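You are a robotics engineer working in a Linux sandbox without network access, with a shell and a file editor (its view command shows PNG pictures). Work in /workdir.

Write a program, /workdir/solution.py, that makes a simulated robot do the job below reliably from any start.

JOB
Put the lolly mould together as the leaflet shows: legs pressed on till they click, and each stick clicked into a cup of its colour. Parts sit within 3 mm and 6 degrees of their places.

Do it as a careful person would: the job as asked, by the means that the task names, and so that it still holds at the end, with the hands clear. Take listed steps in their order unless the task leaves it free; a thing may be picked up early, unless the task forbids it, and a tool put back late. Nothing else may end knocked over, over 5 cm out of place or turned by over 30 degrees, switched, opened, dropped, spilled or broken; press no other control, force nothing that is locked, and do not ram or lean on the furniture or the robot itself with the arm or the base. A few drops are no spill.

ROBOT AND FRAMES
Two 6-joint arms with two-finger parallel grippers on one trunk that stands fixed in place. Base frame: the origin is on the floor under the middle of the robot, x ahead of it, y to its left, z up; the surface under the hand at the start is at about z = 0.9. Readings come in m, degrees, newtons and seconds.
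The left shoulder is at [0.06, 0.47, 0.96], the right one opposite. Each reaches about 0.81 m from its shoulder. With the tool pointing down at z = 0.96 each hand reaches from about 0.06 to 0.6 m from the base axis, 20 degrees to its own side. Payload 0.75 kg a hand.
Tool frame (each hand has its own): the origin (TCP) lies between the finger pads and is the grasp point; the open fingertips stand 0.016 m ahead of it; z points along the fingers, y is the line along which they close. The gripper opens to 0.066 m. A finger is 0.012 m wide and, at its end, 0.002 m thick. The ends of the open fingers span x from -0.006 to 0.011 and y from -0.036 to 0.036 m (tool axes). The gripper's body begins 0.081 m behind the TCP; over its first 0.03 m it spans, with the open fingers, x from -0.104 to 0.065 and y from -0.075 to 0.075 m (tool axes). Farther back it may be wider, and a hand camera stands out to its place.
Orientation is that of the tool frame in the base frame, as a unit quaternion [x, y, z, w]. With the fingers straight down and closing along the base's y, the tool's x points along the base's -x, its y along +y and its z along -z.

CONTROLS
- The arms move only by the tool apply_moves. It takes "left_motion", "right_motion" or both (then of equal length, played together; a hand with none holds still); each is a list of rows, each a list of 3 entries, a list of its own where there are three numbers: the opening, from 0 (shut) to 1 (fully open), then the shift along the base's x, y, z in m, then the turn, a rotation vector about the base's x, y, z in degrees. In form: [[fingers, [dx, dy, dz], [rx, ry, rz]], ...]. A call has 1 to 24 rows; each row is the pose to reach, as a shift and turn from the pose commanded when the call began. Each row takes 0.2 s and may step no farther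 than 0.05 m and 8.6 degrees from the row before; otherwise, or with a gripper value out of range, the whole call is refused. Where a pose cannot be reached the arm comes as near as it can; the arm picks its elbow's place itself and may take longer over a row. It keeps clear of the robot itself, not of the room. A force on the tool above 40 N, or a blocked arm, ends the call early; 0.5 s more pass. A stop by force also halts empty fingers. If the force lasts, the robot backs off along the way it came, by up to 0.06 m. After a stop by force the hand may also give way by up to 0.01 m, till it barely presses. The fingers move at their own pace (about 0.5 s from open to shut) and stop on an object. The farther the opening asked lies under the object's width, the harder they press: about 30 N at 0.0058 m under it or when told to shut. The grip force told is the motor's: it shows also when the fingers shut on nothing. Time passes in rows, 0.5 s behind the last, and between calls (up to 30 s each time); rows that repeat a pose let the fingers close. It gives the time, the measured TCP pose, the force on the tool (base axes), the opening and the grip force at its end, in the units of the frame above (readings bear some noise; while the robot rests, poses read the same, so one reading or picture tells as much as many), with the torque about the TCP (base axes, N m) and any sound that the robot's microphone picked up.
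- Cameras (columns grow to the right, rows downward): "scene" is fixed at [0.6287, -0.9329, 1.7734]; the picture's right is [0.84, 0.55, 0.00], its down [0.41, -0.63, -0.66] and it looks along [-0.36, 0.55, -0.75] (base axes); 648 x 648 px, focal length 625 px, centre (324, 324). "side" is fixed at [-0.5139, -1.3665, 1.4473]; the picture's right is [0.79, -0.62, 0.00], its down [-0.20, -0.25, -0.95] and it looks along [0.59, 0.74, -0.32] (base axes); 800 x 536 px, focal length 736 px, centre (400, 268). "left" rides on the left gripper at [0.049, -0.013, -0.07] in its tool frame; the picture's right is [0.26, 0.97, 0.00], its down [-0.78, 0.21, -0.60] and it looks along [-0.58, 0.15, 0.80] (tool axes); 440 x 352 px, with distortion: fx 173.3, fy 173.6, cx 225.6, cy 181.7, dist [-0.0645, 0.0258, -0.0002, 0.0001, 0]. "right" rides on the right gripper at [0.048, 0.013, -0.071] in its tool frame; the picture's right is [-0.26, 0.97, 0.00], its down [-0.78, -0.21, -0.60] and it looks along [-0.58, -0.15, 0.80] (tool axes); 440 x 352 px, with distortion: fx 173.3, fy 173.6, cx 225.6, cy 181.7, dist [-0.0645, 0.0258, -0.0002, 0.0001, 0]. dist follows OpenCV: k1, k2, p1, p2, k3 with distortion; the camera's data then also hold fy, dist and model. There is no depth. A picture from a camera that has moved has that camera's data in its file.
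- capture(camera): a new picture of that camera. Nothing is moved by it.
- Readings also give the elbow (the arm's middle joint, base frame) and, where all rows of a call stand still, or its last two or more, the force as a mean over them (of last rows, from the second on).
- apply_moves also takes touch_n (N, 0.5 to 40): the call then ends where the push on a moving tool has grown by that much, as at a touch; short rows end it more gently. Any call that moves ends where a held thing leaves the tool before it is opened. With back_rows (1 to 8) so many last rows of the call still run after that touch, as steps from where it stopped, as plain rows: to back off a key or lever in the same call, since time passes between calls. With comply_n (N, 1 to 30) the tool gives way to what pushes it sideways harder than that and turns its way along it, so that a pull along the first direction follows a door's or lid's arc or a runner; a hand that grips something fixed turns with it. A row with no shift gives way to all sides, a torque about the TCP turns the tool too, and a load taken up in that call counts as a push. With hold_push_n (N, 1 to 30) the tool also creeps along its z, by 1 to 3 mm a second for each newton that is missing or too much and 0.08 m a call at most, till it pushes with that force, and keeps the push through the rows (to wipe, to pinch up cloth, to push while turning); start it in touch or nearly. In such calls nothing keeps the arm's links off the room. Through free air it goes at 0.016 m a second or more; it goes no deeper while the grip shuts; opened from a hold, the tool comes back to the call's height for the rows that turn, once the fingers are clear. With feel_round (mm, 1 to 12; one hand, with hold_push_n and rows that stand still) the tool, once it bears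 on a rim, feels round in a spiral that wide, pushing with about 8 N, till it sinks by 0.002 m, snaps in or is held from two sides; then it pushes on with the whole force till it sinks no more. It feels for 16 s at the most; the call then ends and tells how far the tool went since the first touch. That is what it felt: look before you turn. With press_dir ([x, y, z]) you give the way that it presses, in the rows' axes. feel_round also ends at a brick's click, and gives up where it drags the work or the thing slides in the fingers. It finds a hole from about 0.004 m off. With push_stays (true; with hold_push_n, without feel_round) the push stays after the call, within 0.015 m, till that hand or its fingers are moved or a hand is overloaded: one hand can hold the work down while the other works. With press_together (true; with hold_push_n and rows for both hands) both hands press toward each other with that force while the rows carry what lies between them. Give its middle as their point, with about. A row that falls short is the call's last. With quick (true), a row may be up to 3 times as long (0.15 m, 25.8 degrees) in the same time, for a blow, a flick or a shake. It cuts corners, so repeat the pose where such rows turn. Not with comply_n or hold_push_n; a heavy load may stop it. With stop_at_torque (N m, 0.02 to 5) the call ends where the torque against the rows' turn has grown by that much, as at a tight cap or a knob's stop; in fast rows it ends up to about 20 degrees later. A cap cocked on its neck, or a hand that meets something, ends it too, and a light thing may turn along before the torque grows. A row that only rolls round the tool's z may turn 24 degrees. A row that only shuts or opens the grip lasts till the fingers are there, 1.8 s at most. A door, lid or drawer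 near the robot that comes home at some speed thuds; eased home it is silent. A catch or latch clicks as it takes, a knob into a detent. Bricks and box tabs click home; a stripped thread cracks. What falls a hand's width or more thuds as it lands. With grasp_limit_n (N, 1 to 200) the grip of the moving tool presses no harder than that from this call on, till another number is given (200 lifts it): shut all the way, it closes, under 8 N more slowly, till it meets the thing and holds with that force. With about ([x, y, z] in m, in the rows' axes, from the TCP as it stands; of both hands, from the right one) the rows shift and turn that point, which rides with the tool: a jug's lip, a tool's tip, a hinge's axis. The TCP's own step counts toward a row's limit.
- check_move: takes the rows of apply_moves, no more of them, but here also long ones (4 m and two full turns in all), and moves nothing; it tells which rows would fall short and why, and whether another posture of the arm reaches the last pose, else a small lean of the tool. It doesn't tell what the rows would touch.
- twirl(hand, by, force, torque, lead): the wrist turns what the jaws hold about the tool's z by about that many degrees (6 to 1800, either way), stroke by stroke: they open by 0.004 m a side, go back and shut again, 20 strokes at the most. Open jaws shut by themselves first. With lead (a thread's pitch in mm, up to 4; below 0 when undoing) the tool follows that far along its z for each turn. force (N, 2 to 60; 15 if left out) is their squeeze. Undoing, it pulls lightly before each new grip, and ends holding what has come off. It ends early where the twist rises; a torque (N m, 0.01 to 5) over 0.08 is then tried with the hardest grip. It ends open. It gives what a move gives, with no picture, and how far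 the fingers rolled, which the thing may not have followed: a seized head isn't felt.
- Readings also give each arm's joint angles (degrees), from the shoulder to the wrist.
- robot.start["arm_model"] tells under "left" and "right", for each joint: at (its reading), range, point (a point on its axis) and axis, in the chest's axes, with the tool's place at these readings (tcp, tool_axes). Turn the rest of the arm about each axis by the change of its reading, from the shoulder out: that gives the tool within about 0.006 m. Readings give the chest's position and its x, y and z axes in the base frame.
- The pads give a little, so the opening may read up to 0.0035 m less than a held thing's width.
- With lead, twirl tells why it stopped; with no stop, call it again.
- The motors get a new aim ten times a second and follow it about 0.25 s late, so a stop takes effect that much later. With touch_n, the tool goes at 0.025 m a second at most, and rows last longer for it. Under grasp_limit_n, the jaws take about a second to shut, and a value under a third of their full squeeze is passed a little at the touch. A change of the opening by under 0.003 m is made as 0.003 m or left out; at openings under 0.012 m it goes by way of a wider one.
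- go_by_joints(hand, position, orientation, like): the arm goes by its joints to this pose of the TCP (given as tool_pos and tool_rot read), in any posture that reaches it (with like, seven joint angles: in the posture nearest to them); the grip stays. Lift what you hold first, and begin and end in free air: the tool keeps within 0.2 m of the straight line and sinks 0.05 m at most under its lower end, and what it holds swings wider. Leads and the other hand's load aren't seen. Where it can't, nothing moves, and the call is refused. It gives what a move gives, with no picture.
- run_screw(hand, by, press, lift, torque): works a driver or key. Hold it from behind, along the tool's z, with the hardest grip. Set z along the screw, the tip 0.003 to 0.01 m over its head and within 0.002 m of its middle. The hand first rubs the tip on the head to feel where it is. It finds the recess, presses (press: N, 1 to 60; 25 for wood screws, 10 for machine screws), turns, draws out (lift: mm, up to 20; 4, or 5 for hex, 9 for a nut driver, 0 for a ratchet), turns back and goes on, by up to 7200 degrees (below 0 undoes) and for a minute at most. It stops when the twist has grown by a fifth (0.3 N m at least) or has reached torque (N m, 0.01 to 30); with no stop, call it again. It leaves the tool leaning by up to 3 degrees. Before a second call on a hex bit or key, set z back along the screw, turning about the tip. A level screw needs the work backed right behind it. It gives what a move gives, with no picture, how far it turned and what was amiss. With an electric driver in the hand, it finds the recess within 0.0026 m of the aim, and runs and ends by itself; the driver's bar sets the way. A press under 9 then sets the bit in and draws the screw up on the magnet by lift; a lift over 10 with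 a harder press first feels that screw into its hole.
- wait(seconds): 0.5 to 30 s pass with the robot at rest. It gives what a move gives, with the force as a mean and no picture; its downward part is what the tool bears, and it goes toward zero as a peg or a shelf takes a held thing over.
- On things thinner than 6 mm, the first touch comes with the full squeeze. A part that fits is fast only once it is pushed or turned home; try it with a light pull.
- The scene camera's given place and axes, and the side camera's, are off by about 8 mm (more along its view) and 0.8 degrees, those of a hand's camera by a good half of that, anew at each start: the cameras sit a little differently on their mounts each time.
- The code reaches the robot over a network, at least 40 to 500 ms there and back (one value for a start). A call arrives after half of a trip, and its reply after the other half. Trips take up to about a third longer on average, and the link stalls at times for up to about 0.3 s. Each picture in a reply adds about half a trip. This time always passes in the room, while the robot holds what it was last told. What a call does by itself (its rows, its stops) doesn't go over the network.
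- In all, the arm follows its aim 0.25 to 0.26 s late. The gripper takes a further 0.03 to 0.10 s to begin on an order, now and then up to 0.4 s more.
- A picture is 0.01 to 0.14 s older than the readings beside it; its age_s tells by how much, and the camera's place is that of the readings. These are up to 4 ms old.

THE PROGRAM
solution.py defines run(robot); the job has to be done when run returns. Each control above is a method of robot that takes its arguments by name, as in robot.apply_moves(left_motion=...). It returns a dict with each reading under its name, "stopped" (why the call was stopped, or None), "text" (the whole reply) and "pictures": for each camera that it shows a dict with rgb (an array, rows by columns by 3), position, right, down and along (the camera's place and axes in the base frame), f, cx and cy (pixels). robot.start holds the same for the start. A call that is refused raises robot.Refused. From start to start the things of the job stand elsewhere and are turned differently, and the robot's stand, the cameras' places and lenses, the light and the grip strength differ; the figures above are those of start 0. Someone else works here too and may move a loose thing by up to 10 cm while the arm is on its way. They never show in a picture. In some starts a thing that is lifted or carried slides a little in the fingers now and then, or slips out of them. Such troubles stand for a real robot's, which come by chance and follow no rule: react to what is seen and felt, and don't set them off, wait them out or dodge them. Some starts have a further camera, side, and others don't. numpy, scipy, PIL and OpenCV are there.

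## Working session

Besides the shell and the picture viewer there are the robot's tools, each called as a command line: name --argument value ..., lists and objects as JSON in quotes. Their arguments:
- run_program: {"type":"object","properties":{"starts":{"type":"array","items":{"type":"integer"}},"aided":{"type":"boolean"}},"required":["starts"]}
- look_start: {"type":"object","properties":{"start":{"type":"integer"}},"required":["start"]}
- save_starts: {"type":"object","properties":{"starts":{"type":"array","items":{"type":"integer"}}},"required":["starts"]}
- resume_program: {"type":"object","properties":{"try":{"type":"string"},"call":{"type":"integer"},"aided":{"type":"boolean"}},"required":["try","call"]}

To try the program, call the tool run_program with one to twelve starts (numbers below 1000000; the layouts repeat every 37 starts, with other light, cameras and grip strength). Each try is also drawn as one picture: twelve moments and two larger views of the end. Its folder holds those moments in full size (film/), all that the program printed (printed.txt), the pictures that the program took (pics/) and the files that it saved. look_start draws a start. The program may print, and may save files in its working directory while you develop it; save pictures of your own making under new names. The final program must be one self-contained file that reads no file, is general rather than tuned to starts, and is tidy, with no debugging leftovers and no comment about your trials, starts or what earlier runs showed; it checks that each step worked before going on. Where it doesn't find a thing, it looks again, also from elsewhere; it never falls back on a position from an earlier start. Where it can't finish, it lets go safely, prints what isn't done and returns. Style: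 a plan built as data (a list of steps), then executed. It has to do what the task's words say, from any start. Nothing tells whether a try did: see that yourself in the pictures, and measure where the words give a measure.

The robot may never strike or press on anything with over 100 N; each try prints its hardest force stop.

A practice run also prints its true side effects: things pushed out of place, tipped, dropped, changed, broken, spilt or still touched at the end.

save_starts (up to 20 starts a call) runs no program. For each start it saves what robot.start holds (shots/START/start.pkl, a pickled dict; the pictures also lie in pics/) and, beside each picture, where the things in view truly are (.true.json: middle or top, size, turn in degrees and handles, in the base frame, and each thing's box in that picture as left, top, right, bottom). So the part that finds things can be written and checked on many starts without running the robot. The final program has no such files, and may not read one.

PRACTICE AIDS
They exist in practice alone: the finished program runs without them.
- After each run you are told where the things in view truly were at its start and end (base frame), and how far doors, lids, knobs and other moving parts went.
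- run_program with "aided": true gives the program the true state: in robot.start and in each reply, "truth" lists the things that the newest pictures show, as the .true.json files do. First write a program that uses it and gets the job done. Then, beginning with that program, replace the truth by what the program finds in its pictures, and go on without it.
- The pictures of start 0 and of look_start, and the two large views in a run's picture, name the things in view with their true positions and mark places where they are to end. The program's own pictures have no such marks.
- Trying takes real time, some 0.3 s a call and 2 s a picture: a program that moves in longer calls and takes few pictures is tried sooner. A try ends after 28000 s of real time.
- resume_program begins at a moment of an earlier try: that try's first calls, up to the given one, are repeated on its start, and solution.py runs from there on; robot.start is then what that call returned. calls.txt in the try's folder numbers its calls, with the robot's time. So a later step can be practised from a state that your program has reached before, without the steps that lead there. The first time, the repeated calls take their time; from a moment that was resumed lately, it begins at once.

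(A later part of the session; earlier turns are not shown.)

```bash
cd /workdir/dev; cat src/f_*.py src/g_*.py src/h_*.py
```

```text
# ---------------------------------------------------------------- the arm's joints

class Chain:
    """The six joints of one arm: waist, shoulder, elbow and a wrist whose three axes meet."""
    JOINTS = [0, 1, 3, 4, 5, 6]

    def __init__(self, model, chest):
        self.limits = np.array(model["range"])[self.JOINTS] * DEG
        self.points = carry(chest, np.array(model["point"])[self.JOINTS])
        self.axes = unit(np.array(model["axis"])[self.JOINTS] @ chest[:3, :3].T)
        self.tool = chest @ pose(Rotation.from_matrix(np.array(model["tool_axes"]).T).as_matrix(), model["tcp"])
        self.points, self.axes, self.tool = self.placed(-np.array(model["at"])[self.JOINTS] * DEG)
        self.shoulder, elbow, wrist = self.points[[1, 2, 4]]
        self.wrist_in_tool = carry(inverse(self.tool), wrist)
        self.ahead = unit(np.cross(self.axes[1], UP))
        self.lengths = [np.linalg.norm(link) for link in (elbow - self.shoulder, wrist - elbow)]
        self.slopes = [np.arctan2(link[2], link @ self.ahead) for link in (elbow - self.shoulder, wrist - elbow)]

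    def placed(self, angles):
        """The joints' points and axes, and the tool's pose, at these angles."""
        T, points, axes = np.eye(4), [], []
        for point, axis, angle in zip(self.points, self.axes, angles):
            points.append(carry(T, point))
            axes.append(T[:3, :3] @ axis)
            R = rot(axis * angle)
            T = T @ pose(R, point - R @ point)
        return np.array(points), np.array(axes), T @ self.tool

    def twists(self, angles):
        """The tool's motion about the base frame's origin for each joint (columns)."""
        points, axes, _ = self.placed(angles)
        return np.vstack([axes.T, np.cross(points, axes).T])

    def load(self, angles):
        """The torques (N m) that the arm's own weight puts on its joints."""
        points, axes, tool = self.placed(angles)
        weights = [(5.4, points[2], 2), (3.1, points[4], 3), (6.2, carry(tool, [0, 0, -0.12]), 6)]
        return sum(newtons * np.cross(axes, point - points)[:, 2] * (np.arange(6) < borne_by) for newtons, point, borne_by in weights)

    def solve(self, tools):
        """Joint angles for tool poses, and how far (rad) they stay from limits, a stretched arm and a straight wrist."""
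        wrist = tools[..., :3, :3] @ self.wrist_in_tool + tools[..., :3, 3] - self.shoulder
        heading = np.arctan2(np.cross(self.ahead, wrist)[..., 2], wrist @ self.ahead)
        span = np.linalg.norm(wrist, axis=-1)
        upper, fore = self.lengths
        cosine = (span ** 2 - upper ** 2 - fore ** 2) / (2 * upper * fore)
        bend = np.arccos(cosine.clip(-1, 1))
        slope = np.arcsin(wrist[..., 2] / span) + np.arctan2(fore * np.sin(bend), upper + fore * np.cos(bend))
        shoulder, pitch = self.slopes[0] - slope, self.slopes[1] - slope + bend
        undone = turns(self.axes[1], -pitch) @ turns(UP, -heading)
        basis = np.array([self.axes[3], self.axes[4], np.cross(self.axes[3], self.axes[4])])
        M = basis @ undone @ tools[..., :3, :3] @ self.tool[:3, :3].T @ basis.T
        angles = np.stack([heading * self.axes[0, 2], shoulder, pitch - shoulder, np.arctan2(M[..., 1, 0], -M[..., 2, 0]),
                           np.arccos(M[..., 0, 0].clip(-1, 1)), np.arctan2(M[..., 0, 1], M[..., 0, 2])], -1)
        margin = np.minimum(angles - self.limits[:, 0], self.limits[:, 1] - angles).min(-1)
        stretch = np.where(cosine < 1, bend - 20 * DEG, 1 - cosine - 20 * DEG)
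        return angles, np.minimum.reduce([margin, stretch, angles[..., 4] - 10 * DEG])


# ---------------------------------------------------------------- the arms

FULL_GAP = 66 * MM
STIFFNESS = np.array([100.0, 265, 227, 50, 92, 15])     # N m per rad of each joint
PLAY = np.array([0.26, 0.15, 0.12, 0.12, 0.14, 0.26]) * DEG     # how far a joint trails its aim through friction
PLAY_PER_LOAD = np.array([0, 0.12, 0.12, 0, 0, 0]) * DEG        # and how much more for each N m that it bears
PINCH = np.array([3.5, 0, 8]) * MM                      # the point between the fingertips that meets a part's axis


class Tool(Body):
    """A gripper. It lies off its reading by errors of the joints, and by a rest that changes as it moves."""
    ERRORS = np.r_[np.full(6, 1.0 * DEG), np.full(3, 1.0 * DEG), spread(1.2, 3), np.full(3, 3 * MM)]
    REST = spread(0.5, 1.8)

    def __init__(self, estimate, chain, reading):
        super().__init__(estimate, "tool")
        self.chain, self.errors = chain, estimate.add(len(self.ERRORS))
        estimate.reset(self.errors, np.diag(self.ERRORS ** 2))
        self.put(None, reading, self.REST)
        self.gains = self.gains_at(reading)

    def gains_at(self, reading):
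        """Its motion, in its own axes, for each error: joint offsets, sag under weight, its mount, the arm's place."""
        twists = self.chain.twists(self.chain.solve(reading)[0])
        levers = (np.cross(twists[:3].T, carry(reading, [0, 0, -0.12])) + twists[3:].T)[:, 2]
        sag = (twists * levers)[:, [1, 2, 4]] / [0.5, 0.3, 0.08]
        to_own = adjoint(inverse(reading))
        return np.hstack([to_own @ twists, to_own @ sag, np.eye(6), to_own[:, 3:]])

    def moved_to(self, reading):
        step = inverse(self.anchor) @ reading
        way = np.linalg.norm(step[:3, 3]) / 0.25 + np.linalg.norm(rotvec(step)) / (60 * DEG)
        if way > 0.002:
            self.estimate.fade(self.block, np.exp(-way - 0.01), self.REST)
        self.anchor, self.gains = reading, self.gains_at(reading)

    @property
    def local(self):
        return nudge(self.anchor, self.gains @ self.estimate.mean[self.errors] + self.estimate.mean[self.block])

    def jacobian(self):
        J = super().jacobian()
        J[:, self.errors] = J[:, self.block] @ self.gains
        return J

    def reading_for(self, T):
        """What the arm will read when the tool truly is at T."""
        reading = T
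        for _ in range(2):
            error = self.gains_at(reading) @ self.estimate.mean[self.errors] + self.estimate.mean[self.block]
            reading = T @ inverse(nudge(np.eye(4), error))
        return reading


class Arm:
    """One arm with its gripper and camera. Poses are true ones unless they are called readings."""

    def __init__(self, robot, estimate, hand):
        start = robot.start
        self.robot, self.hand, self.side = robot, hand, 1 if hand == "left" else -1
        self.chain = Chain(start["arm_model"][hand], pose(np.array(start["chest axes"]).T, start["chest position"]))
        self.tool = Tool(estimate, self.chain, self.reading_in(start))
        self.camera = Body(estimate, "camera")
        picture = start["pictures"].get(hand) or robot.capture(camera=hand)["pictures"][hand]
        axes = Rotation.from_matrix(np.array([picture["right"], picture["down"], picture["along"]]).T).as_matrix()
        self.camera.put(self.tool, inverse(self.tool.anchor) @ pose(axes, picture["position"]), spread(0.35, 5))
        self.lens = View(picture)
        self.backdrop = np.asarray(picture["rgb"])      # the brightest of its pictures, till the fingers are found in it
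        self.lead, self.opening, self.gap, self.clicks = np.zeros(6), FULL_GAP, -1.0, 0
        self.held, self.hold = None, None
        self.take_in(start)

    def reading_in(self, reply):
        return pose(Rotation.from_quat(reply[self.hand + "_tool_rot"]).as_matrix(), reply[self.hand + "_tool_pos"])

    def take_in(self, reply):
        self.tool.moved_to(self.reading_in(reply))
        self.angles = self.chain.solve(self.tool.anchor)[0]
        self.force = np.array(reply[self.hand + "_wrist_force"])
        if abs(reply[self.hand + "_finger_gap"] - self.gap) > 0.3 * MM:
            self.gap = reply[self.hand + "_finger_gap"]
            self.tool.reshape(hand_shapes(self.gap))

    def capture(self):
        """A new picture. The first ones also tell where the camera sits, by the open fingers in them."""
        picture = self.robot.capture(camera=self.hand)["pictures"][self.hand]
        if self.backdrop is not None and self.gap > FULL_GAP - 1.5 * MM:
            self.backdrop = np.maximum(self.backdrop, picture["rgb"])
            if fit(View(dict(picture, rgb=self.backdrop)), self.camera, self.tool, [], 40):
                self.backdrop = None
        return View(picture)

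    def send(self, aims):
        """One call that takes the joints' aims through these angles, raised by what the arm sags."""
        start, *poses = [self.chain.placed(aim + self.chain.load(aim) / STIFFNESS)[2] for aim in [self.angles + self.lead] + aims]
        rows = [[float(np.clip(self.opening / FULL_GAP, 0, 1)), (T[:3, 3] - start[:3, 3]).tolist(),
                 (rotvec(T[:3, :3] @ start[:3, :3].T) / DEG).tolist()] for T in poses]
        try:
            reply = self.robot.apply_moves(**{self.hand + "_motion": rows})
        except self.robot.Refused as refusal:
            raise Failed(f"a move was refused: {refusal}")
        for arm in self.pair:
            before = arm.angles
            arm.take_in(reply)
            arm.lead = arm.lead + before - arm.angles
        self.clicks += any("heard" in line and ("snap" in line or "click" in line) for line in reply["text"].splitlines())
        self.lead = np.zeros(6) if reply["stopped"] else aims[-1] - self.angles
        if reply["stopped"]:
            raise Failed(f"the {self.hand} arm stopped: {reply['stopped']}")
        if any(arm.held and arm.gap < 1.5 * MM for arm in self.pair):
            raise Failed("a part has slipped out of the fingers")

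    def follow(self, path, free=True):
        """Goes through a list of joint angles. Each joint's aim leads it by the play that its friction makes."""
        for first in range(0, len(path), 23):
            aims, last, lead = [], self.angles, self.lead
            for angles in path[first:first + 23]:
                play = PLAY + PLAY_PER_LOAD * np.abs(self.chain.load(angles))
                wanted = np.clip(0.7 * lead + 20 * (angles - last), -play, play)
                lead = lead + (wanted - lead) / max(1, np.abs(wanted - lead).max() / (1.2 * DEG))
                aims.append(angles + lead)
                last = angles
            self.send(aims + aims[-1:])
            if free:
                self.lead = np.clip(0.4 * lead + 0.6 * self.lead, -play, play)

    def glide(self, *goals, pace=12 * MM, free=True):
        """Goes through poses in straight lines, by steps of pace. Not free: it may meet something."""
        readings = [self.tool.anchor]
        for goal in goals:
            start, end = readings[-1], self.tool.reading_for(goal)
            step = inverse(start) @ end
            count = 1 + int(max(np.linalg.norm(step[:3, 3]) / pace, np.linalg.norm(rotvec(step)) / (4 * DEG)))
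            readings += [blend(start, end, (k + 1) / count) for k in range(count)]
        path, margin = self.chain.solve(np.array(readings[1:]))
        if margin.min() < -15 * DEG:
            raise Failed(f"a pose is out of the {self.hand} arm's reach")
        self.follow(list(path), free)

    def miss(self, goal):
        """How far the fingers and what they hold are from where they should be."""
        step = inverse(self.tool.pose) @ goal
        return np.linalg.norm(step[:3, 3]) + 0.05 * np.linalg.norm(rotvec(step))

    def settle(self, goal, tolerance):
        """Makes up for a miss, unless the hand rests on something."""
        for _ in range(2):
            if self.miss(goal) > tolerance and self.force[2] < 7:
                self.glide(goal)

    def grip(self, opening):
        """Opens or shuts the fingers and waits till they rest."""
        self.opening = opening
        self.send([self.angles + self.lead] * 4)

    def press(self, newtons):
        """Pushes straight down, harder row by row."""
        force = -UP * newtons
        start, end = self.lead, self.chain.twists(self.angles).T @ np.r_[np.cross(self.tool.anchor[:3, 3], force), force] / STIFFNESS
        count = 2 + int(np.abs(end - start).max() / (1.5 * DEG))
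        self.send([self.angles + start + (end - start) * min(1, (k + 1) / count) for k in range(count + 1)])


# ---------------------------------------------------------------- keeping clear

def backed(T, distance):
    """The tool pose T, drawn back along its fingers."""
    return T @ at(z=-distance)


def raised(T, height):
    return at(z=height) @ T


@lru_cache(maxsize=None)
def hand_at(millimetres):
    return Body(Estimate(), "tool", hand_shapes(millimetres * MM))


def hand_with(opening):
    return hand_at(int(round(opening / MM)))


class Room:
    """What is in an arm's way: the counter and some bodies, each with its pose."""

    def __init__(self, placed):
        self.points = np.vstack([carry(T, body.points) for body, T in placed])
        blocks = [shape.planes @ inverse(T) for body, T in placed for shape in body.solids if isinstance(shape, Block)]
        self.planes = np.vstack(blocks)
        self.starts = np.cumsum([0] + [len(planes) for planes in blocks[:-1]])

    def from_blocks(self, points):
        return np.maximum.reduceat(points @ self.planes[:, :3].T + self.planes[:, 3], self.starts, axis=1).min()

    def gap(self, body, T, counter=True):
        """The distance of a body at pose T from the rest."""
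        points = carry(T, body.points)
        gap = min(self.from_blocks(points), points[:, 2].min() - TABLE + 3 * MM if counter else 1.0)
        others = carry(inverse(T), self.points)
        others = others[((others - body.middle) ** 2).sum(1) < (body.radius + 0.05) ** 2]
        return min([gap] + [shape.distance(others).min() for shape in body.solids if len(others)])

    def arm_gap(self, arm, T, opening, angles, held=None):
        forearm = np.linspace(*arm.chain.placed(angles)[0][[2, 4]], 8)
        gap = min(self.gap(hand_with(opening), T), self.from_blocks(forearm) - 40 * MM)
        return min(gap, self.gap(held, T @ held.local)) if held else gap


def strain(angles, margin):
    """How awkward postures are; infinite where they cannot be taken."""
    cost = (np.maximum(0, 15 - margin / DEG) / 8) ** 2 + (angles[..., 3] / (60 * DEG)) ** 2 + (angles[..., 5] / (130 * DEG)) ** 2
    return np.where(margin > 2 * DEG, cost, np.inf)


def crowding(gap, wanted=12 * MM, leeway=0):
    return (3 * max(0, 1 - gap / wanted)) ** 2 if gap + leeway > 0.25 * wanted else np.inf


def cheapest(costs, extra, tries=12):
    """The least total of costs[i] + extra(i) and its index; extra is slow and never negative."""
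    best = (np.inf, None)
    for i in np.argsort(costs)[:tries]:
        if costs[i] >= best[0]:
            break
        best = min(best, (costs[i] + extra(i), i), key=lambda pair: pair[0])
    return best


def within_reach(arm, T):
    """T, drawn toward the shoulder as far as it takes to reach it."""
    for _ in range(15):
        if arm.chain.solve(T)[1] > 0:
            break
        T = shifted(T, 10 * MM * unit((arm.chain.shoulder - T[:3, 3]) * [1, 1, 0]))
    return T


# Ways to leave a pose and to arrive at one: how far the tool is raised, and drawn back along its fingers.
DETOURS = [(0, 0), (0.025, 0), (0.05, 0), (0.01, 0.06), (0.08, 0), (0.12, 0), (0.04, 0.12), (0.18, 0), (0.12, 0.15)]


def free_path(arm, room, goal):
    """Joint angles, row by row, that take the arm to a pose clear of everything, slowly where it is tight; or None."""
    start, opening = arm.tool.pose, max(arm.gap, arm.opening)

    def gap_at(angles):
        T = arm.chain.placed(angles)[2]
        return room.arm_gap(arm, T, opening, angles, arm.held), T
    ends = [gap_at(arm.chain.solve(T)[0]) for T in (start, goal)]
    for detours in sorted(product(DETOURS, repeat=2), key=np.sum):
        vias = [start] + [within_reach(arm, raised(backed(T, back), rise))
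                          for T, (rise, back) in zip((start, goal), detours) if rise] + [goal]
        course = CourseOf(arm.chain.solve(np.array(vias))[0])
        marks, s = [], 0.0
        gap, T = ends[0]
        while s < len(vias) - 1:
            ahead = inverse(T) @ arm.chain.placed(course(s + 0.01))[2]
            rate = max(np.linalg.norm(ahead[:3, 3]) / np.clip(5 * MM + 0.6 * gap, 8 * MM, 32 * MM),
                       np.linalg.norm(rotvec(ahead)) / (5.5 * DEG), 0.005)
            s = min(s + 0.01 / rate, np.floor(s) + 1)
            gap, T = gap_at(course(s))
            if gap < min([22 * MM] + [min(0.7 * end, end - 2 * MM) + 0.25 * np.linalg.norm((T - E)[:2, 3]) for end, E in ends]):
                break
            marks.append(s)
        else:
            readings = [arm.tool.anchor] + [arm.tool.reading_for(T) for T in vias[1:]]
            return list(map(CourseOf(arm.chain.solve(np.array(readings))[0]), marks))
    return None


class CourseOf:
    """Joint angles along straight pieces between postures; piece k runs from k to k + 1."""

    def __init__(self, postures):
        self.postures = postures

    def __call__(self, s):
        k = min(int(s), len(self.postures) - 2)
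        return self.postures[k] + (s - k) * (self.postures[k + 1] - self.postures[k])
```

```bash
cd /workdir/dev; cat src/i_*.py
```

```text
# ---------------------------------------------------------------- finding things

DOWN = pose(np.diag([-1.0, 1.0, -1.0]))

# The two rims (r, z in mm) on which a round part lies when it is on its side.
RIMS = {"cup": [((10.1, 3.6), (17.8, 64.6))], "leg": [((12, 4.8), (9.1, SHOULDER))],
        "stick": [((19.4, 55.2), (7.5, 91.8)), ((3.3, 1.5), (19.4, DISC))]}

# Where to look for parts, in the kit's frame (mm), and the part of the counter where they may be.
LOOKOUTS = [(60, 70), (-90, 70), (320, 20), (20, 190), (480, 40), (420, 170), (250, 130), (120, -30), (-100, -30),
            (-120, 190), (150, 170), (570, 150), (550, -20), (-230, 60)]
WORK_AREA = ((-320, -130), (700, 300))

# How far a thing may have moved unseen: as a rule, and now and then. Slides are in the tool's axes.
SLIDES = [spread([0.1, 0.3, 0.1], [0.3, 0.05, 0.3]), spread([1.5, 8, 1.5], [5, 0.5, 5]), spread([3, 20, 3], [8, 1, 8])]
NUDGES = [spread(0.1, [0.2, 0.2, 0.1]), spread([3, 3, 8], [7, 7, 2])]
DRAGS = [spread([0, 0, 0.05], [0.2, 0.2, 0]), spread([0, 0, 1.5], [5, 5, 0])]


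def leaning(heading, lean):
    """The tool's turn with its fingers leaning from straight down toward a heading."""
    return at(yaw=heading) @ pose(rot([0, -lean, 0])) @ DOWN


def tipped(kind, tilt):
    """A round part with its top tipped toward x and its middle over the origin, touching the ground."""
    R = rot([0, tilt, 0])
    lowest = min(z * np.cos(tilt) - r * np.sin(tilt) for r, z in PROFILES[kind]) * MM
    return pose(R, -(R @ [0, 0, 45 * MM]) * [1, 1, 0] - lowest * UP)


def lying(kind):
    return [tipped(kind, np.pi / 2 - np.arctan2(r1 - r0, z1 - z0)) for (r0, z0), (r1, z1) in RIMS[kind]]


def rest_poses(kind, propped=False):
    """The ways in which a part can rest at the origin: on a level surface, or propped against something."""
    if kind == "bar":
        return [at(yaw=yaw * DEG) for yaw in range(-180, 0, 5)]
    if propped:
        return [at(yaw=yaw) @ tipped(kind, tilt) for tilt in np.arange(0, 181, 18) * DEG
                for yaw in np.linspace(0, 2 * np.pi, 1 + int(20 * np.sin(tilt)), endpoint=False)]
    return [np.eye(4)] * (kind != "stick") + [at(yaw=yaw * DEG) @ T for T in lying(kind) for yaw in range(0, 360, 15)]


def grid(xs, ys, step):
    return np.array([(x, y, 0.0) for x in np.arange(xs[0], xs[1] + step / 2, step) for y in np.arange(ys[0], ys[1] + step / 2, step)])


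class World:
    """The robot's picture of its work, and the looking that keeps it true."""

    def __init__(self, robot):
        self.estimate = Estimate()
        self.arms = self.left, self.right = [Arm(robot, self.estimate, hand) for hand in HANDS]
        self.left.pair = self.right.pair = self.arms
        self.kit = Body(self.estimate, "kit", kit_shapes())
        self.leaflet = Body(self.estimate, "leaflet", leaflet_shapes())
        self.stand = Body(self.estimate, "stand", stand_shapes())
        kinds = [("bar", None), ("leg", None), ("leg", None)] + [(k, c) for k in ("stick", "cup") for c in COLOURS * 2]
        self.parts = [Body(self.estimate, kind, part_shapes(kind, colour), colour) for kind, colour in kinds]
        self.bar = self.parts[0]
        self.seated = set()
        self.lost = {}          # things that are to be looked for, each with the point where it last was
        self.setbacks = []      # tool poses at which the present step has gone wrong

    def bodies(self):
        return [body for body in [self.left.tool, self.right.tool, self.kit, self.leaflet, self.stand] + self.parts if body.known]

    def room(self, *without):
        return Room([(body, body.pose) for body in self.bodies() if body not in without])

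    def other(self, arm):
        return self.right if arm is self.left else self.left

    def lose(self, body):
        self.lost[body] = carry(body.pose, body.middle)
        body.known = False

    def join(self, leg, x):
        """A leg that has clicked onto the peg at x (mm) counts as a piece of the stand."""
        self.parts.remove(leg)
        self.stand.reshape(self.stand.shapes + [Lathe([(r, z + STAND_FLOOR) for r, z in PROFILES["leg"]], (x, 0), "pale")])

    def ground(self, point):
        """The height of what a thing would rest on at this point."""
        x, y, _ = carry(inverse(self.kit.pose), point) / MM
        if abs(x) < 210 and -31 < y < 153:
            return TABLE + (KIT_TOP if y > 31 else KIT_PLATE) * MM
        x, y, _ = np.abs(carry(inverse(self.stand.pose), point) / MM)
        return TABLE + (STAND_FLOOR * MM if self.stand.known and x < 165 and y < 42 else 0)

    # ------------------------------------------------------------ getting about

    def travel(self, arm, goal):
        """Goes to a pose by a free way."""
        if not self.try_travel(arm, goal):
            raise Failed(f"no free way for the {arm.hand} arm")

    def try_travel(self, arm, goal):
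        path = free_path(arm, self.room(arm.tool, arm.held), goal) if arm.miss(goal) > 2 * MM else []
        if path:
            arm.follow(path)
            if arm.held:
                arm.held.loosen(spread([0.3, 2, 0.3], [1.5, 0.2, 1.5]), PINCH)
        return path is not None

    def park(self, arm):
        if arm.side * arm.tool.pose[1, 3] < 0.28 or arm.tool.pose[2, 3] < TABLE + 0.2:
            self.travel(arm, at(0.27, 0.33 * arm.side, TABLE + 0.24) @ leaning(-0.5 * arm.side, 0.15))

    def make_way(self, arm, goal):
        """Takes the other hand away if it is near the pose where this one is to work, or on the wrong side of it."""
        other, along = self.other(arm), [(0, 0, 0), (0, 0, -0.15)]
        apart = carry(other.tool.pose, along)[:, None, :2] - carry(goal, along)[:, :2]
        if np.linalg.norm(apart, axis=2).min() < 0.28 or (other.side * apart[..., 1]).min() < 0.1:
            self.park(other)

    def face(self, arm, point, distance, slant=0):
        """Goes where the camera has the point ahead of the fingers, which lean by about slant. Tells whether it could."""
        radial = np.arctan2(*(point - arm.chain.shoulder)[1::-1])
        options = list(product(radial * np.array([0, 0.5, 1, 1.4]), np.arange(-10, 56, 13) * DEG, (1, 1.2, 1.45)))
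        sight = unit(np.array([-0.15, 0.05 * arm.side, 1]))
        tools = np.array([at(*point) @ leaning(heading, lean) @ at(*(-arm.camera.local[:3, 3] - sight * distance * scale))
                          for heading, lean, scale in options])
        angles, margin = arm.chain.solve(tools)
        costs = strain(angles, margin) + [(heading - radial * bool(slant)) ** 2 + ((lean - slant) / (25 * DEG)) ** 2 + 8 * (scale - 1)
                                          for heading, lean, scale in options]
        room = self.room(arm.tool, arm.held)
        if not arm.held:
            arm.opening = FULL_GAP
        for _ in range(4):
            _, i = cheapest(costs, lambda i: crowding(room.arm_gap(arm, tools[i], FULL_GAP, angles[i], arm.held), 55 * MM), 40)
            if i is None or self.try_travel(arm, tools[i]):
                return i is not None
            costs[i] = np.inf
        return False

    def inspect(self, arm, point, distance=0.24):
        """Goes to look at a point; gives the picture, or None if there is no place to look from."""
        self.make_way(arm, at(*point) @ DOWN)
        return self.look(arm) if self.face(arm, point, distance) else None

    # ------------------------------------------------------------ single pictures

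    def fit(self, view, arm, body, limit=30):
        return fit(view, arm.camera, body, self.bodies(), limit)

    def track(self, view, arm, body):
        """Lays a body on a picture, allowing for ever larger motions till it suits well; keeps the best fit."""
        mover, slacks, pivot = body, NUDGES, carry(body.local, body.middle)
        if isinstance(body.parent, Tool):
            slacks, pivot = SLIDES, PINCH
        elif body is self.stand or body in self.seated:
            mover, slacks, pivot = self.stand, DRAGS, None
        start = kept = self.estimate.saved()
        best = None
        for level, sigma in enumerate(slacks):
            self.estimate.restore(start)
            mover.loosen(sigma, pivot)
            result = self.fit(view, arm, body, 30 + 15 * level)
            if best is None or result and result.hits > 24 and result.merit > (best.merit if best else 0) + 6 + result.count / 12:
                best, kept = result, self.estimate.saved()
            if best.count < 24 or best and best.score > 0.85 and best.surprise < 3.5:
                break
        self.estimate.restore(kept)
        view.fits[body] = best
        return best

    def look(self, arm, *parts):
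        """Takes a picture and lays on it the large things, which tell where the camera is, the held part and some others."""
        view = arm.capture()
        large = [body for body in (self.bar, self.stand, self.kit) if body.known and not isinstance(body.parent, Tool)]
        large.sort(key=lambda body: -Outline(view, arm.camera, body, self.bodies()).count)
        for body in large + [arm.held] + list(parts):
            if body is self.kit or body is self.bar and body.parent is self.kit and body not in parts:
                view.fits[body] = self.fit(view, arm, body)
            elif body and body not in view.fits:
                self.track(view, arm, body)
        return view

    def search(self, view, arm, body, seeds, span, sigma):
        """Looks for a body round some poses, up to span away on the level. Leaves it where it suits best."""
        before, saved = (body.parent, body.anchor, body.known), self.estimate.saved()
        screens, ranked = [self.left.tool, self.right.tool], []
        for seed in seeds:
            body.put(None, seed, sigma)
            outline = Outline(view, arm.camera, body, screens, spacing=4)
            if outline.count >= 12:
                some = slice(None, None, max(1, outline.count // 50))
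                shifts = grid((-span, span), (-span, span), 2 * np.linalg.norm(seed[:3, 3] - arm.camera.pose[:3, 3]) / view.focal[0])
                pixels = view.project(carry(outline.to_camera, outline.points[some] + shifts[:, None]))
                scores = view.agreement(pixels, outline.normals[some], outline.looks[some], 1.2) * outline.count / (outline.count + 15)
                ranked.append((scores.max(), shifted(seed, shifts[scores.argmax()])))
        best = (0, None)
        for _, T in sorted(ranked, key=lambda pair: -pair[0])[:6 + len(seeds) // 40]:
            self.estimate.restore(saved)
            body.put(None, T, sigma, pivot=carry(T, body.middle))
            result = self.fit(view, arm, body, limit=8)
            if result and result.score > 0.72 and result.hits >= MIN_HITS[body.kind] and result.merit > best[0]:
                best = (result.merit, (T, self.estimate.saved()))
        body.parent, body.anchor, body.known = (None, best[1][0], True) if best[1] else before
        self.estimate.restore(best[1][1] if best[1] else saved)
        return best[1] is not None

    def search_near(self, view, arm, part, points, span, propped=False):
        """Looks for a loose part round some points, in each way that it can rest."""
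        places = [at(point[0], point[1], self.ground(point)) for point in points]
        seeds = [place @ rest for place in places for rest in rest_poses(part.kind, propped)]
        sigma = spread(8, [15, 15, 12]) if propped else spread([2.5, 2.5, 8], [15, 15, 1.5])
        return self.search(view, arm, part, seeds, span, sigma)

    def fill_kit(self, view, arm):
        """Notes which parts stand in the kit's own places."""
        places = [("leg", at(x * MM, y * MM, KIT_PLATE * MM)) for x, y in KIT_LEGS]
        places += [(kind, at(x * MM, y * MM, KIT_SOCKET * MM)) for kind, y in KIT_ROWS.items() for x in KIT_SLOTS]
        for kind, place in places:
            T = self.kit.pose @ place
            if any(part.known and np.linalg.norm(part.pose[:3, 3] - T[:3, 3]) < 15 * MM for part in self.parts):
                continue
            pixels = view.project(carry(inverse(arm.camera.pose) @ T, np.outer(np.linspace(55, 75, 5) * MM, UP)))
            colour = None if kind == "leg" else max(COLOURS, key=lambda c: view.shows(c, pixels))
            part = next((p for p in self.parts if not p.known and (p.kind, p.colour) == (kind, colour)), None)
            if part:
                saved = self.estimate.saved()
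                part.put(self.kit, place, spread(0.7, [0.5, 0.5, 0.3]))
                result = self.fit(view, arm, part)
                if not result or result.hits < MIN_HITS[kind]:
                    part.known = False
                    self.estimate.restore(saved)

    def blobs(self, view, arm, colour):
        """Points of the work area over which the picture shows this colour where no known part explains it."""
        mask = np.uint8(view.shares[colour] > 0.5)
        for part in self.parts:
            seen = carry(inverse(arm.camera.pose) @ part.pose, part.points)
            if part.known and part.colour == colour and seen[:, 2].min() > 0.01:
                hull = cv2.convexHull(np.int32(view.project(seen)))
                cv2.polylines(cv2.fillConvexPoly(mask, hull, 0), [hull], True, 0, 5)
        _, _, stats, middles = cv2.connectedComponentsWithStats(mask)
        eye, points = arm.camera.pose[:3, 3], []
        for area, middle in sorted(zip(stats[1:, cv2.CC_STAT_AREA], middles[1:]), key=lambda pair: -pair[0])[:8]:
            ray = arm.camera.pose[:3, :3] @ view.rays(middle)
            depth = (TABLE + 30 * MM - eye[2]) / min(ray[2], -1e-3)
            local = carry(inverse(self.kit.pose), eye + ray * depth)[:2] / MM
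            if area * (depth / view.focal[0] / MM) ** 2 > 250 and (local > WORK_AREA[0]).all() and (local < WORK_AREA[1]).all():
                points.append(eye + ray * depth)
        return points

    def scan(self, view, arm, propped=False):
        """Looks through a picture for the missing parts: in the kit, and wherever their colours show."""
        self.fill_kit(view, arm)
        for colour in COLOURS:
            for point in self.blobs(view, arm, colour):
                missing = {part.kind: part for part in self.parts if not part.known and part.colour == colour}
                any(self.search_near(view, arm, missing[kind], [point], 30 * MM, propped) for kind in sorted(missing))

    # ------------------------------------------------------------ looking round

    def find_large(self, arm, body, middle, height):
        """Finds the bar or the stand, which lie across the robot's front, somewhere round a point."""
        for dx, dy in ((0, 0), (0.08, 0), (-0.05, 0.08), (-0.05, -0.08), (0.12, 0.08), (0.12, -0.08)):
            point = np.array([middle[0] + dx, middle[1] + dy, TABLE])
            view = self.inspect(arm, point, 0.32)
            seeds = [at(x, y, height, yaw * DEG) for x, y, _ in grid((-0.1, 0.1), (-0.08, 0.08), 0.1) + point
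                     for yaw in range(-126, -53, 4)]
            if view and self.search(view, arm, body, seeds, 0.055, spread([0.1, 0.1, 4], [20, 20, 0.3])):
                return view
        raise Failed(f"the {body} was not found")

    def survey(self):
        """Finds the kit, by the bar that lies in it, then the stand and the parts."""
        if not self.kit.known:
            view = self.find_large(self.left, self.bar, (0.37, 0.17), TABLE + KIT_BED * MM)
            self.kit.put(None, at(*self.bar.pose[:2, 3], TABLE, yaw_of(self.bar.pose)), spread([0.05, 0.05, 4], [20, 20, 0.2]))
            self.bar.put(self.kit, at(z=KIT_BED * MM), spread([0.1, 0.1, 0.2], [1, 0.7, 0.2]))
            self.leaflet.put(self.kit, np.eye(4), spread(0, 0))
            self.fit(view, self.left, self.bar, limit=6)
            self.fit(view, self.left, self.kit)
            self.scan(view, self.left)
        if not self.stand.known:
            middle = self.lost.pop(self.stand, carry(self.kit.pose, [0.41, 0.05, 0]))
            self.scan(self.find_large(self.right, self.stand, middle, TABLE), self.right)
            for lookout in LOOKOUTS:
                if not all(part.known for part in self.parts):
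                    self.look_out(*lookout)
        for part in list(self.lost):
            self.find(part, self.lost.pop(part))

    def look_out(self, x, y):
        """Scans the counter round a point in the kit's frame (mm); gives the picture, the arm and the point."""
        arm, point = self.left if x < 220 else self.right, carry(self.kit.pose, [x * MM, y * MM, 0.03])
        view = self.inspect(arm, point)
        if view:
            self.scan(view, arm)
        return view, arm, point

    def find(self, part, point):
        """Looks for a part that has been moved or has fallen: near a point, round about it, then all over."""
        x, y, _ = carry(inverse(self.kit.pose), point) / MM
        around = [(x + dx, y + dy) for dx, dy in ((0, 0), (-80, 0), (80, 0), (0, 80), (0, -70))]
        for lookout in around + sorted(LOOKOUTS, key=lambda spot: np.hypot(spot[0] - x, spot[1] - y)):
            if part.known:
                return
            view, arm, focus = self.look_out(*lookout)
            if view and not part.known:
                if part.colour:
                    self.scan(view, arm, propped=True)
                else:
                    self.search_near(view, arm, part, focus + grid((-0.08, 0.08), (-0.08, 0.08), 0.08), 42 * MM, part is self.bar)
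```

```bash
cd /workdir/dev; cat src/j_*.py src/k_*.py
```

```text
# ---------------------------------------------------------------- grips and routes

SLACK = 7 * MM                          # between each open finger and the part
APPROACH = 45 * MM                      # the last, straight piece of the way to a grip
LIFT = 28 * MM                          # a part is lifted straight up by this much
OVERHEAD = 95 * MM                      # and by this much to pass over the others


class Grip:
    """A way to hold a part: the tool's pose in the part's frame, with the copies that the part's symmetry gives."""

    def __init__(self, kind, tool, width, cost=0.0, seats=True):
        self.spins = np.array([at(yaw=spin * DEG) for spin in range(0, 360, 180 if kind == "bar" else 15)])
        self.tool, self.tools, self.width, self.cost, self.seats = tool, self.spins @ tool, width, cost, seats
        self.span = min(width + 2 * SLACK, FULL_GAP)


def grips(kind, leans, width, height, x=0, heading=0, best=32, cost=0.0, seats=True):
    return [Grip(kind, at(x * MM, 0, height * MM) @ leaning(heading * DEG, lean * DEG) @ at(*-PINCH), width * MM,
                 cost + min(((lean - best) / 18) ** 2, 4 + abs(lean) / 30), seats) for lean in leans]


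UPRIGHT, SIDEWAYS = (10, 22, 32, 42, 50, 57), (-68, -58, 66, 74, 90, -90)
GRIPS = {
    "leg": grips("leg", UPRIGHT + SIDEWAYS, 18, 70),
    "cup": grips("cup", UPRIGHT + SIDEWAYS, 36, 73),
    "stick": (grips("stick", UPRIGHT, 15, 83) + grips("stick", SIDEWAYS[:4], 15, 83, cost=3)
              + grips("stick", (50, 60, 70, 85, 107, -107), 38.8, 53.8, best=60, seats=False)
              + grips("stick", (75, 90, 107, 125, -90, -107, -125), 6.4, 28, best=100, cost=1, seats=False)),
    "bar": (grips("bar", (0, 15, 25, 35, 45), 48, 5, best=25) + grips("bar", (28, 34, 40), 48, 5, x=-44, best=25, cost=3)
            + [grip for x in (-88, 88) for grip in grips("bar", (-12, 0, 12, 24), 14, 8.5, x, 90, best=5, seats=False)]),
}
PASSED_ON = ("stick", "bar")            # the parts that have room for both hands

# Where a part may be set down on its way, in the kit's frame (mm).
STANDING_SPOTS = ([(115, 0, KIT_PLATE), (150, 0, KIT_PLATE), (186, 60, KIT_TOP), (186, 90, KIT_TOP), (175, -52, 0), (225, -45, 0)]
                  + list(product((240, 280, 320, 360), (-25, 5, 45, 85, 125), (0,))))
LYING_SPOTS = [(135, 0, KIT_PLATE), (280, -15, 0), (330, -15, 0), (270, 60, 0)]
BAR_SPOTS = [(0, 0, KIT_BED), (50, 0, KIT_BED), (400, -40, 0)]


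class Route:
    """The first leg of a part's way to its seat: which arm takes it and how, and where it then goes."""

    def __init__(self, cost=np.inf, arm=None, grip=None, spin=None, then=None, spot=None):
        self.cost, self.arm, self.grip, self.spin, self.then, self.spot = cost, arm, grip, spin, then, spot


def best_of(routes):
    return min(routes, key=lambda route: route.cost, default=Route())


class Planner:
    """Finds how a part can get to its seat: directly, from hand to hand, or by way of a free spot."""

    def __init__(self, world, part, support, seat, seating):
        self.world, self.part, self.support, self.seat, self.seating = world, part, support, seat, seating
        self.room = world.room(part, world.left.tool, world.right.tool)
        self.leeway = isinstance(part.parent, Tool)     # a grip that is already made is not given up lightly
        self.handover = lru_cache(maxsize=None)(self.handover)
        self.relays = lru_cache(maxsize=None)(self.relays)

    @cached_property
    def seat_costs(self):
        costs = {grip: grip.cost + self.fitting(grip)[0] for grip in GRIPS[self.part.kind] if grip.seats}
        return {grip: cost for grip, cost in costs.items() if cost < np.inf}

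    def vagueness(self, grip, spin):
        """How uncertain the seat's place will be, as the right hand's camera sees it just before the part goes in."""
        world, (height, _) = self.world, self.seating.halts[-1]
        place = raised(self.seat, height * MM) @ spin
        camera = SimpleNamespace(pose=place @ grip.tool @ world.right.camera.local)
        screens = [SimpleNamespace(**vars(body), pose=T) for body, T in ((self.part, place), (hand_with(grip.width), place @ grip.tool))]
        info = np.diag(spread(1, 4) ** -2)
        for body in {world.stand, self.support, self.support.parent or world.stand}:
            gains = Outline(world.right.lens, camera, body, screens + [world.stand, *world.seated]).gains() @ adjoint(pose(t=self.seat[:3, 3]))
            info = info + gains.T @ gains / 0.5 ** 2 / np.sqrt(max(1, len(gains) / 12))
        return np.sqrt(np.linalg.inv(info).diagonal()[3:5].sum())

    def fitting(self, grip):
        """As station, for the seat."""
        def unseen(spin):
            return min(12, (self.vagueness(grip, spin) / (self.seating.vague * MM)) ** 2) if self.seating.vague else 0
        return self.station(self.world.right, grip, self.seat, self.seating.halts[0][0] * MM, extra=unseen)

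    def station(self, arm, grip, place, rise=LIFT, limit=np.inf, extra=lambda spin: 0):
        """The cost of taking or leaving the part at a place with a grip, and the index of the grip's best copy."""
        tools = place @ grip.tools
        stages = np.array([raised(tools, 4 * MM), backed(tools, APPROACH), raised(tools, rise)])
        angles, margin = arm.chain.solve(stages)
        costs = strain(angles, margin + self.leeway * 5 * DEG).max(0) + 3 * (arm.chain.solve(raised(tools, OVERHEAD))[1] < 0)
        for setback in self.world.setbacks:
            costs = costs + 5 * (np.linalg.norm((tools - setback)[:, :3] * [1, 1, 1, 15], axis=(1, 2)) < 0.4)

        def crowded(i):
            cost = 0
            for k in range(3):
                cost = max(cost, crowding(self.room.arm_gap(arm, stages[k, i], grip.span, angles[k, i]), leeway=self.leeway * 5 * MM))
                if cost == np.inf:
                    return cost
            return cost + extra(grip.spins[i])
        return cheapest(np.where(costs < limit, costs, np.inf), crowded, 24)

    def pick(self, arm, onward, place, then):
        """The best grip for an arm at a place, given what each grip costs from there on."""
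        best = Route()
        for grip in sorted(onward, key=onward.get):
            cost, i = self.station(arm, grip, place, limit=best.cost - onward[grip])
            if cost + onward[grip] < best.cost:
                best = Route(cost + onward[grip], arm, grip, grip.spins[i], then)
        return best

    def handover(self, given):
        """For the left hand's grip: the cost, the part's pose in the air, and the right hand's grip with its spin."""
        world, part = self.world, self.part
        giver = Room([(hand_with(given.width + SLACK), given.tool)])
        takes = [(cost + crowding(giver.gap(hand_with(grip.span), spin @ grip.tool, False), 20 * MM), grip, spin)
                 for grip, cost in self.seat_costs.items() for spin in grip.spins]
        takes = sorted((take for take in takes if take[0] < np.inf), key=lambda take: take[0])[:16]
        if not takes:
            return np.inf, None, None, None
        tilts = [pose(rot([a * DEG, b * DEG, 0])) for a, b in ((0, 0), (20, 0), (-20, 0), (0, 20), (0, -20), (-40, 0), (-30, -25))]
        options = list(product(world.kit.pose[0, 3] + np.array([0.03, 0.08]), (-0.07, 0, 0.07), (0.07, 0.11, 0.15),
                               tilts[:1] if part.kind == "bar" else tilts, range(0, 360, 15)))
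        places = np.array([at(x, y, TABLE + z) @ tilt @ at(yaw=yaw * DEG) for x, y, z, tilt, yaw in options])
        left_angles, margin = world.left.chain.solve(np.array([places @ given.tool, backed(places @ given.tool, APPROACH)]))
        costs = strain(left_angles, margin).max(0) + 10 * (places[:, 2, 3] - TABLE) + 4 * (1 - places[:, 2, 2])
        order = np.argsort(costs)[:500]
        tools = places[order, None] @ np.array([spin @ grip.tool for _, grip, spin in takes])
        angles, margin = world.right.chain.solve(np.array([tools, backed(tools, APPROACH)]))
        costs = strain(angles, margin).max(0) + costs[order, None] + [cost for cost, _, _ in takes]
        which, costs = costs.argmin(1), costs.min(1)

        def crowded(i):
            place, j = places[order[i]], which[i]
            return crowding(min(self.room.gap(part, place), self.room.arm_gap(world.right, tools[i, j], FULL_GAP, angles[0, i, j]),
                                self.room.arm_gap(world.left, place @ given.tool, FULL_GAP, left_angles[0, order[i]])), 35 * MM)
        cost, i = cheapest(costs, crowded, 80)
        return (np.inf, None, None, None) if i is None else (cost, places[order[i]], *takes[which[i]][1:])

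    def onward(self, place):
        """The best route from a place that does without setting the part down."""
        route = self.pick(self.world.right, self.seat_costs, place, "seat")
        if route.cost > 4 and self.part.kind in PASSED_ON:
            reached = [grip for grip in GRIPS[self.part.kind]
                       if not grip.seats and self.station(self.world.left, grip, place)[0] < np.inf]
            costs = {grip: 4 + grip.cost + self.handover(grip)[0] for grip in reached}
            route = best_of([route, self.pick(self.world.left, costs, place, "hand over")])
        return route

    def spots(self, upright):
        """Free places to set the part down, each with a cost for the risk that it tips or rolls off."""
        kit, kind = self.world.kit.pose, self.part.kind
        if kind == "bar":
            spots = [(1.0, at(x * MM, y * MM, z * MM)) for x, y, z in BAR_SPOTS if upright]
        elif upright:
            spots = [(0.0, at(x * MM, KIT_ROWS[kind] * MM, KIT_SOCKET * MM)) for x in KIT_SLOTS[-2:] if kind == "cup"]
            spots += [(1 + max(0, -y / 20), at(x * MM, y * MM, z * MM)) for x, y, z in STANDING_SPOTS if kind != "stick"]
        else:
            spots = [(1.0, at(x * MM, y * MM, z * MM, yaw * DEG) @ lying(kind)[0]) for x, y, z in LYING_SPOTS for yaw in range(0, 360, 45)]
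        others = self.world.room(self.part, self.world.left.tool, self.world.right.tool, self.world.kit)
        wanted = (12 if kind == "bar" else 30) * MM
        spots = [(cost + crowding(others.gap(self.part, kit @ spot, False), wanted), kit @ spot) for cost, spot in spots]
        return sorted((spot for spot in spots if spot[0] < np.inf), key=lambda spot: spot[0])

    def relays(self, upright):
        """The free spots, each with the cost of going on from it."""
        return sorted(((cost + self.onward(spot).cost, spot) for cost, spot in self.spots(upright)), key=lambda spot: spot[0])

    def set_down(self, arm, grip_costs, spots):
        """The best grip and spot for an arm to leave the part."""
        best = Route()
        for cost, spot in spots:
            if cost + min(grip_costs.values()) < best.cost:
                route = self.pick(arm, {grip: cost + extra for grip, extra in grip_costs.items()}, spot, "set down")
                if route.cost < best.cost:
                    best, route.spot = route, spot @ route.spin
        return best

    def from_rest(self):
        """The best route for the part from where it is."""
        place = self.part.pose
        best = self.onward(place)
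        for upright, arm in product((True, False), self.world.arms):
            if best.cost > (7 if upright and self.part.kind != "bar" else 25) and self.spots(upright):
                picks = {grip: self.station(arm, grip, place) for grip in GRIPS[self.part.kind]}
                costs = {grip: 4 + grip.cost + cost for grip, (cost, _) in picks.items() if cost < np.inf}
                route = self.set_down(arm, costs, self.relays(upright)) if costs else Route()
                if route.cost < best.cost:
                    best, route.spin = route, route.grip.spins[picks[route.grip][1]]
        return best

    def from_hand(self, arm):
        """The best route for the part as an arm holds it."""
        grip, best = arm.hold, Route()
        if arm is self.world.right and grip.seats:
            cost, i = self.fitting(grip)
            best = best if i is None else Route(cost, arm, grip, grip.spins[i], "seat")
        elif arm is self.world.left and self.part.kind in PASSED_ON:
            best = Route(self.handover(grip)[0], arm, grip, None, "hand over")
        for upright in (True, False):
            if best.cost == np.inf:
                best = self.set_down(arm, {grip: 0}, self.relays(upright))
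        return best


# ---------------------------------------------------------------- handling parts

class Hands:
    """Taking, passing on and putting down."""

    def __init__(self, world):
        self.world = world
        self.doubted = None     # a part that has had its look from close by, and is trusted if the next one fails too
        self.aim = np.eye(4)    # the tool pose at which a part was last to be taken or left

    def above_ground(self, arm, T):
        """The tool pose T, raised as far as it takes to keep the fingertips off the ground."""
        lowest = carry(T, hand_with(max(arm.gap, arm.opening)).points)[:, 2].min()
        return raised(T, max(0, self.world.ground(T[:3, 3]) + 2 * MM - lowest))

    def sight(self, arm, part):
        """Makes sure of a part that the hand is about to take. One that was just found anew may stay unseen."""
        result = self.world.look(arm, part).fits[part]
        if not result and result.count > 24 and part is not self.doubted:
            self.doubted = part
            if part is not self.world.other(arm).held:
                self.world.lose(part)
            raise Failed(f"the {part} is not where it was")

    def close_on(self, arm, part, grip, spin):
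        """Brings the open fingers round a part and shuts them."""
        def goal():
            return self.above_ground(arm, part.pose @ spin @ grip.tool)
        arm.opening = grip.span
        self.world.travel(arm, backed(goal(), APPROACH))
        for _ in range(3):
            self.sight(arm, part)
            if arm.miss(backed(goal(), APPROACH)) < 9 * MM:
                break
            self.world.travel(arm, backed(goal(), APPROACH))
        self.doubted = None
        if arm.miss(backed(goal(), APPROACH)) > 3 * MM:
            arm.glide(backed(goal(), 0.7 * APPROACH), goal())
        else:
            arm.glide(goal())
        arm.settle(goal(), 3 * MM)
        arm.grip(0)
        if not max(grip.width - 6 * MM, 1.5 * MM) < arm.gap < grip.width + 3 * MM:
            self.let_go(arm, grip)
            part.loosen(spread(2, 2))
            raise Failed(f"the fingers missed the {part}")

    def attach(self, arm, part, grip, spin):
        """Notes that the hand has the part, centred between the fingers and flat against them."""
        local = inverse(arm.tool.pose) @ part.pose @ spin
        pinch = carry(grip.tool, PINCH)
        pivot = carry(local, pinch) * [1, 0, 1]
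        R = turn_onto(local[:3, :3] @ grip.tool[:3, 1], np.eye(3)[1]) @ local[:3, :3]
        part.put(arm.tool, pose(R, pivot - R @ pinch), spread([1.5, 3, 1.5], [2.5, 0.6, 2.5]), pivot)
        arm.held, arm.hold = part, grip

    def let_go(self, arm, grip):
        arm.held = None
        arm.grip(grip.span)
        arm.glide(backed(arm.tool.pose, APPROACH), pace=15 * MM)

    def take(self, arm, part, grip, spin):
        self.aim = part.pose @ spin @ grip.tool
        self.world.make_way(arm, self.aim)
        self.close_on(arm, part, grip, spin)
        self.attach(arm, part, grip, spin)
        arm.glide(raised(arm.tool.pose, LIFT), pace=9 * MM)

    def check_hold(self, arm, *parts):
        """Looks at the held part and some others; gives the picture. A part that has slid far needs a new plan."""
        view = self.world.look(arm, *parts)
        part, grip = arm.held, arm.hold
        actual = inverse(part.local)
        pinch, planned = carry(actual, PINCH), carry(grip.tool, PINCH)
        tilt = angle_between(actual[2, :3], grip.tool[2, :3])
        if np.linalg.norm(pinch - planned) > 9 * MM or tilt > 10 * DEG:
            arm.hold = Grip(part.kind, actual, grip.width, seats=grip.seats)
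            raise Failed(f"the {part} has slid in the fingers")
        return view

    def hand_over(self, planner):
        left, right = self.world.arms
        part, given = left.held, left.hold
        _, place, grip, spin = planner.handover(given)
        self.world.make_way(left, place @ given.tool)
        self.world.travel(left, place @ inverse(part.local))
        self.check_hold(left)
        self.close_on(right, part, grip, spin)
        self.attach(right, part, grip, spin)
        self.let_go(left, given)
        self.world.park(left)

    def line_up(self, arm, target, height, tolerance, look):
        """Holds the part at a height (mm) over its place, till it is seen to be within a tolerance (mm) of that."""
        part = arm.held
        look()
        for attempt in range(6):
            beside, above, tilt = part.off(target())
            if max(beside + 0.01 * tilt, (abs(above - height * MM) - 2 * MM) / 2) < tolerance * MM * (1 + attempt / 6):
                break
            arm.glide(carrying(arm, target(), height), pace=8 * MM)
            if beside > 6 * MM:
                look()

    def set_down(self, arm, spot):
        part, self.aim = arm.held, spot @ arm.hold.tool
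        self.world.make_way(arm, self.aim)
        self.world.travel(arm, carrying(arm, spot, 30))
        self.line_up(arm, lambda: spot, 30, 8, lambda: self.check_hold(arm))
        goal = self.above_ground(arm, carrying(arm, spot, -1))
        arm.glide(raised(goal, 14 * MM), goal, pace=7 * MM)
        arm.settle(goal, 3 * MM)
        part.put(None, at(*(part.pose - spot)[:2, 3]) @ spot, spread([1, 1, 5], [3, 3, 0.5]))
        self.let_go(arm, arm.hold)

    def sort_out(self):
        """After a trouble: notes what has slipped out, and gets each hand clear of what it was at."""
        for arm in self.world.arms:
            if arm.held:
                arm.held, part = None, arm.held
                arm.grip(0)
                if arm.gap > 1.5 * MM:
                    arm.held = part
                else:
                    self.world.lose(part)
            if not arm.held and arm.opening == 0:
                self.let_go(arm, arm.hold)


def carrying(arm, place, height):
    """The tool's pose with the held part at a height (mm) over a place."""
    return raised(place, height * MM) @ inverse(arm.held.local)
```

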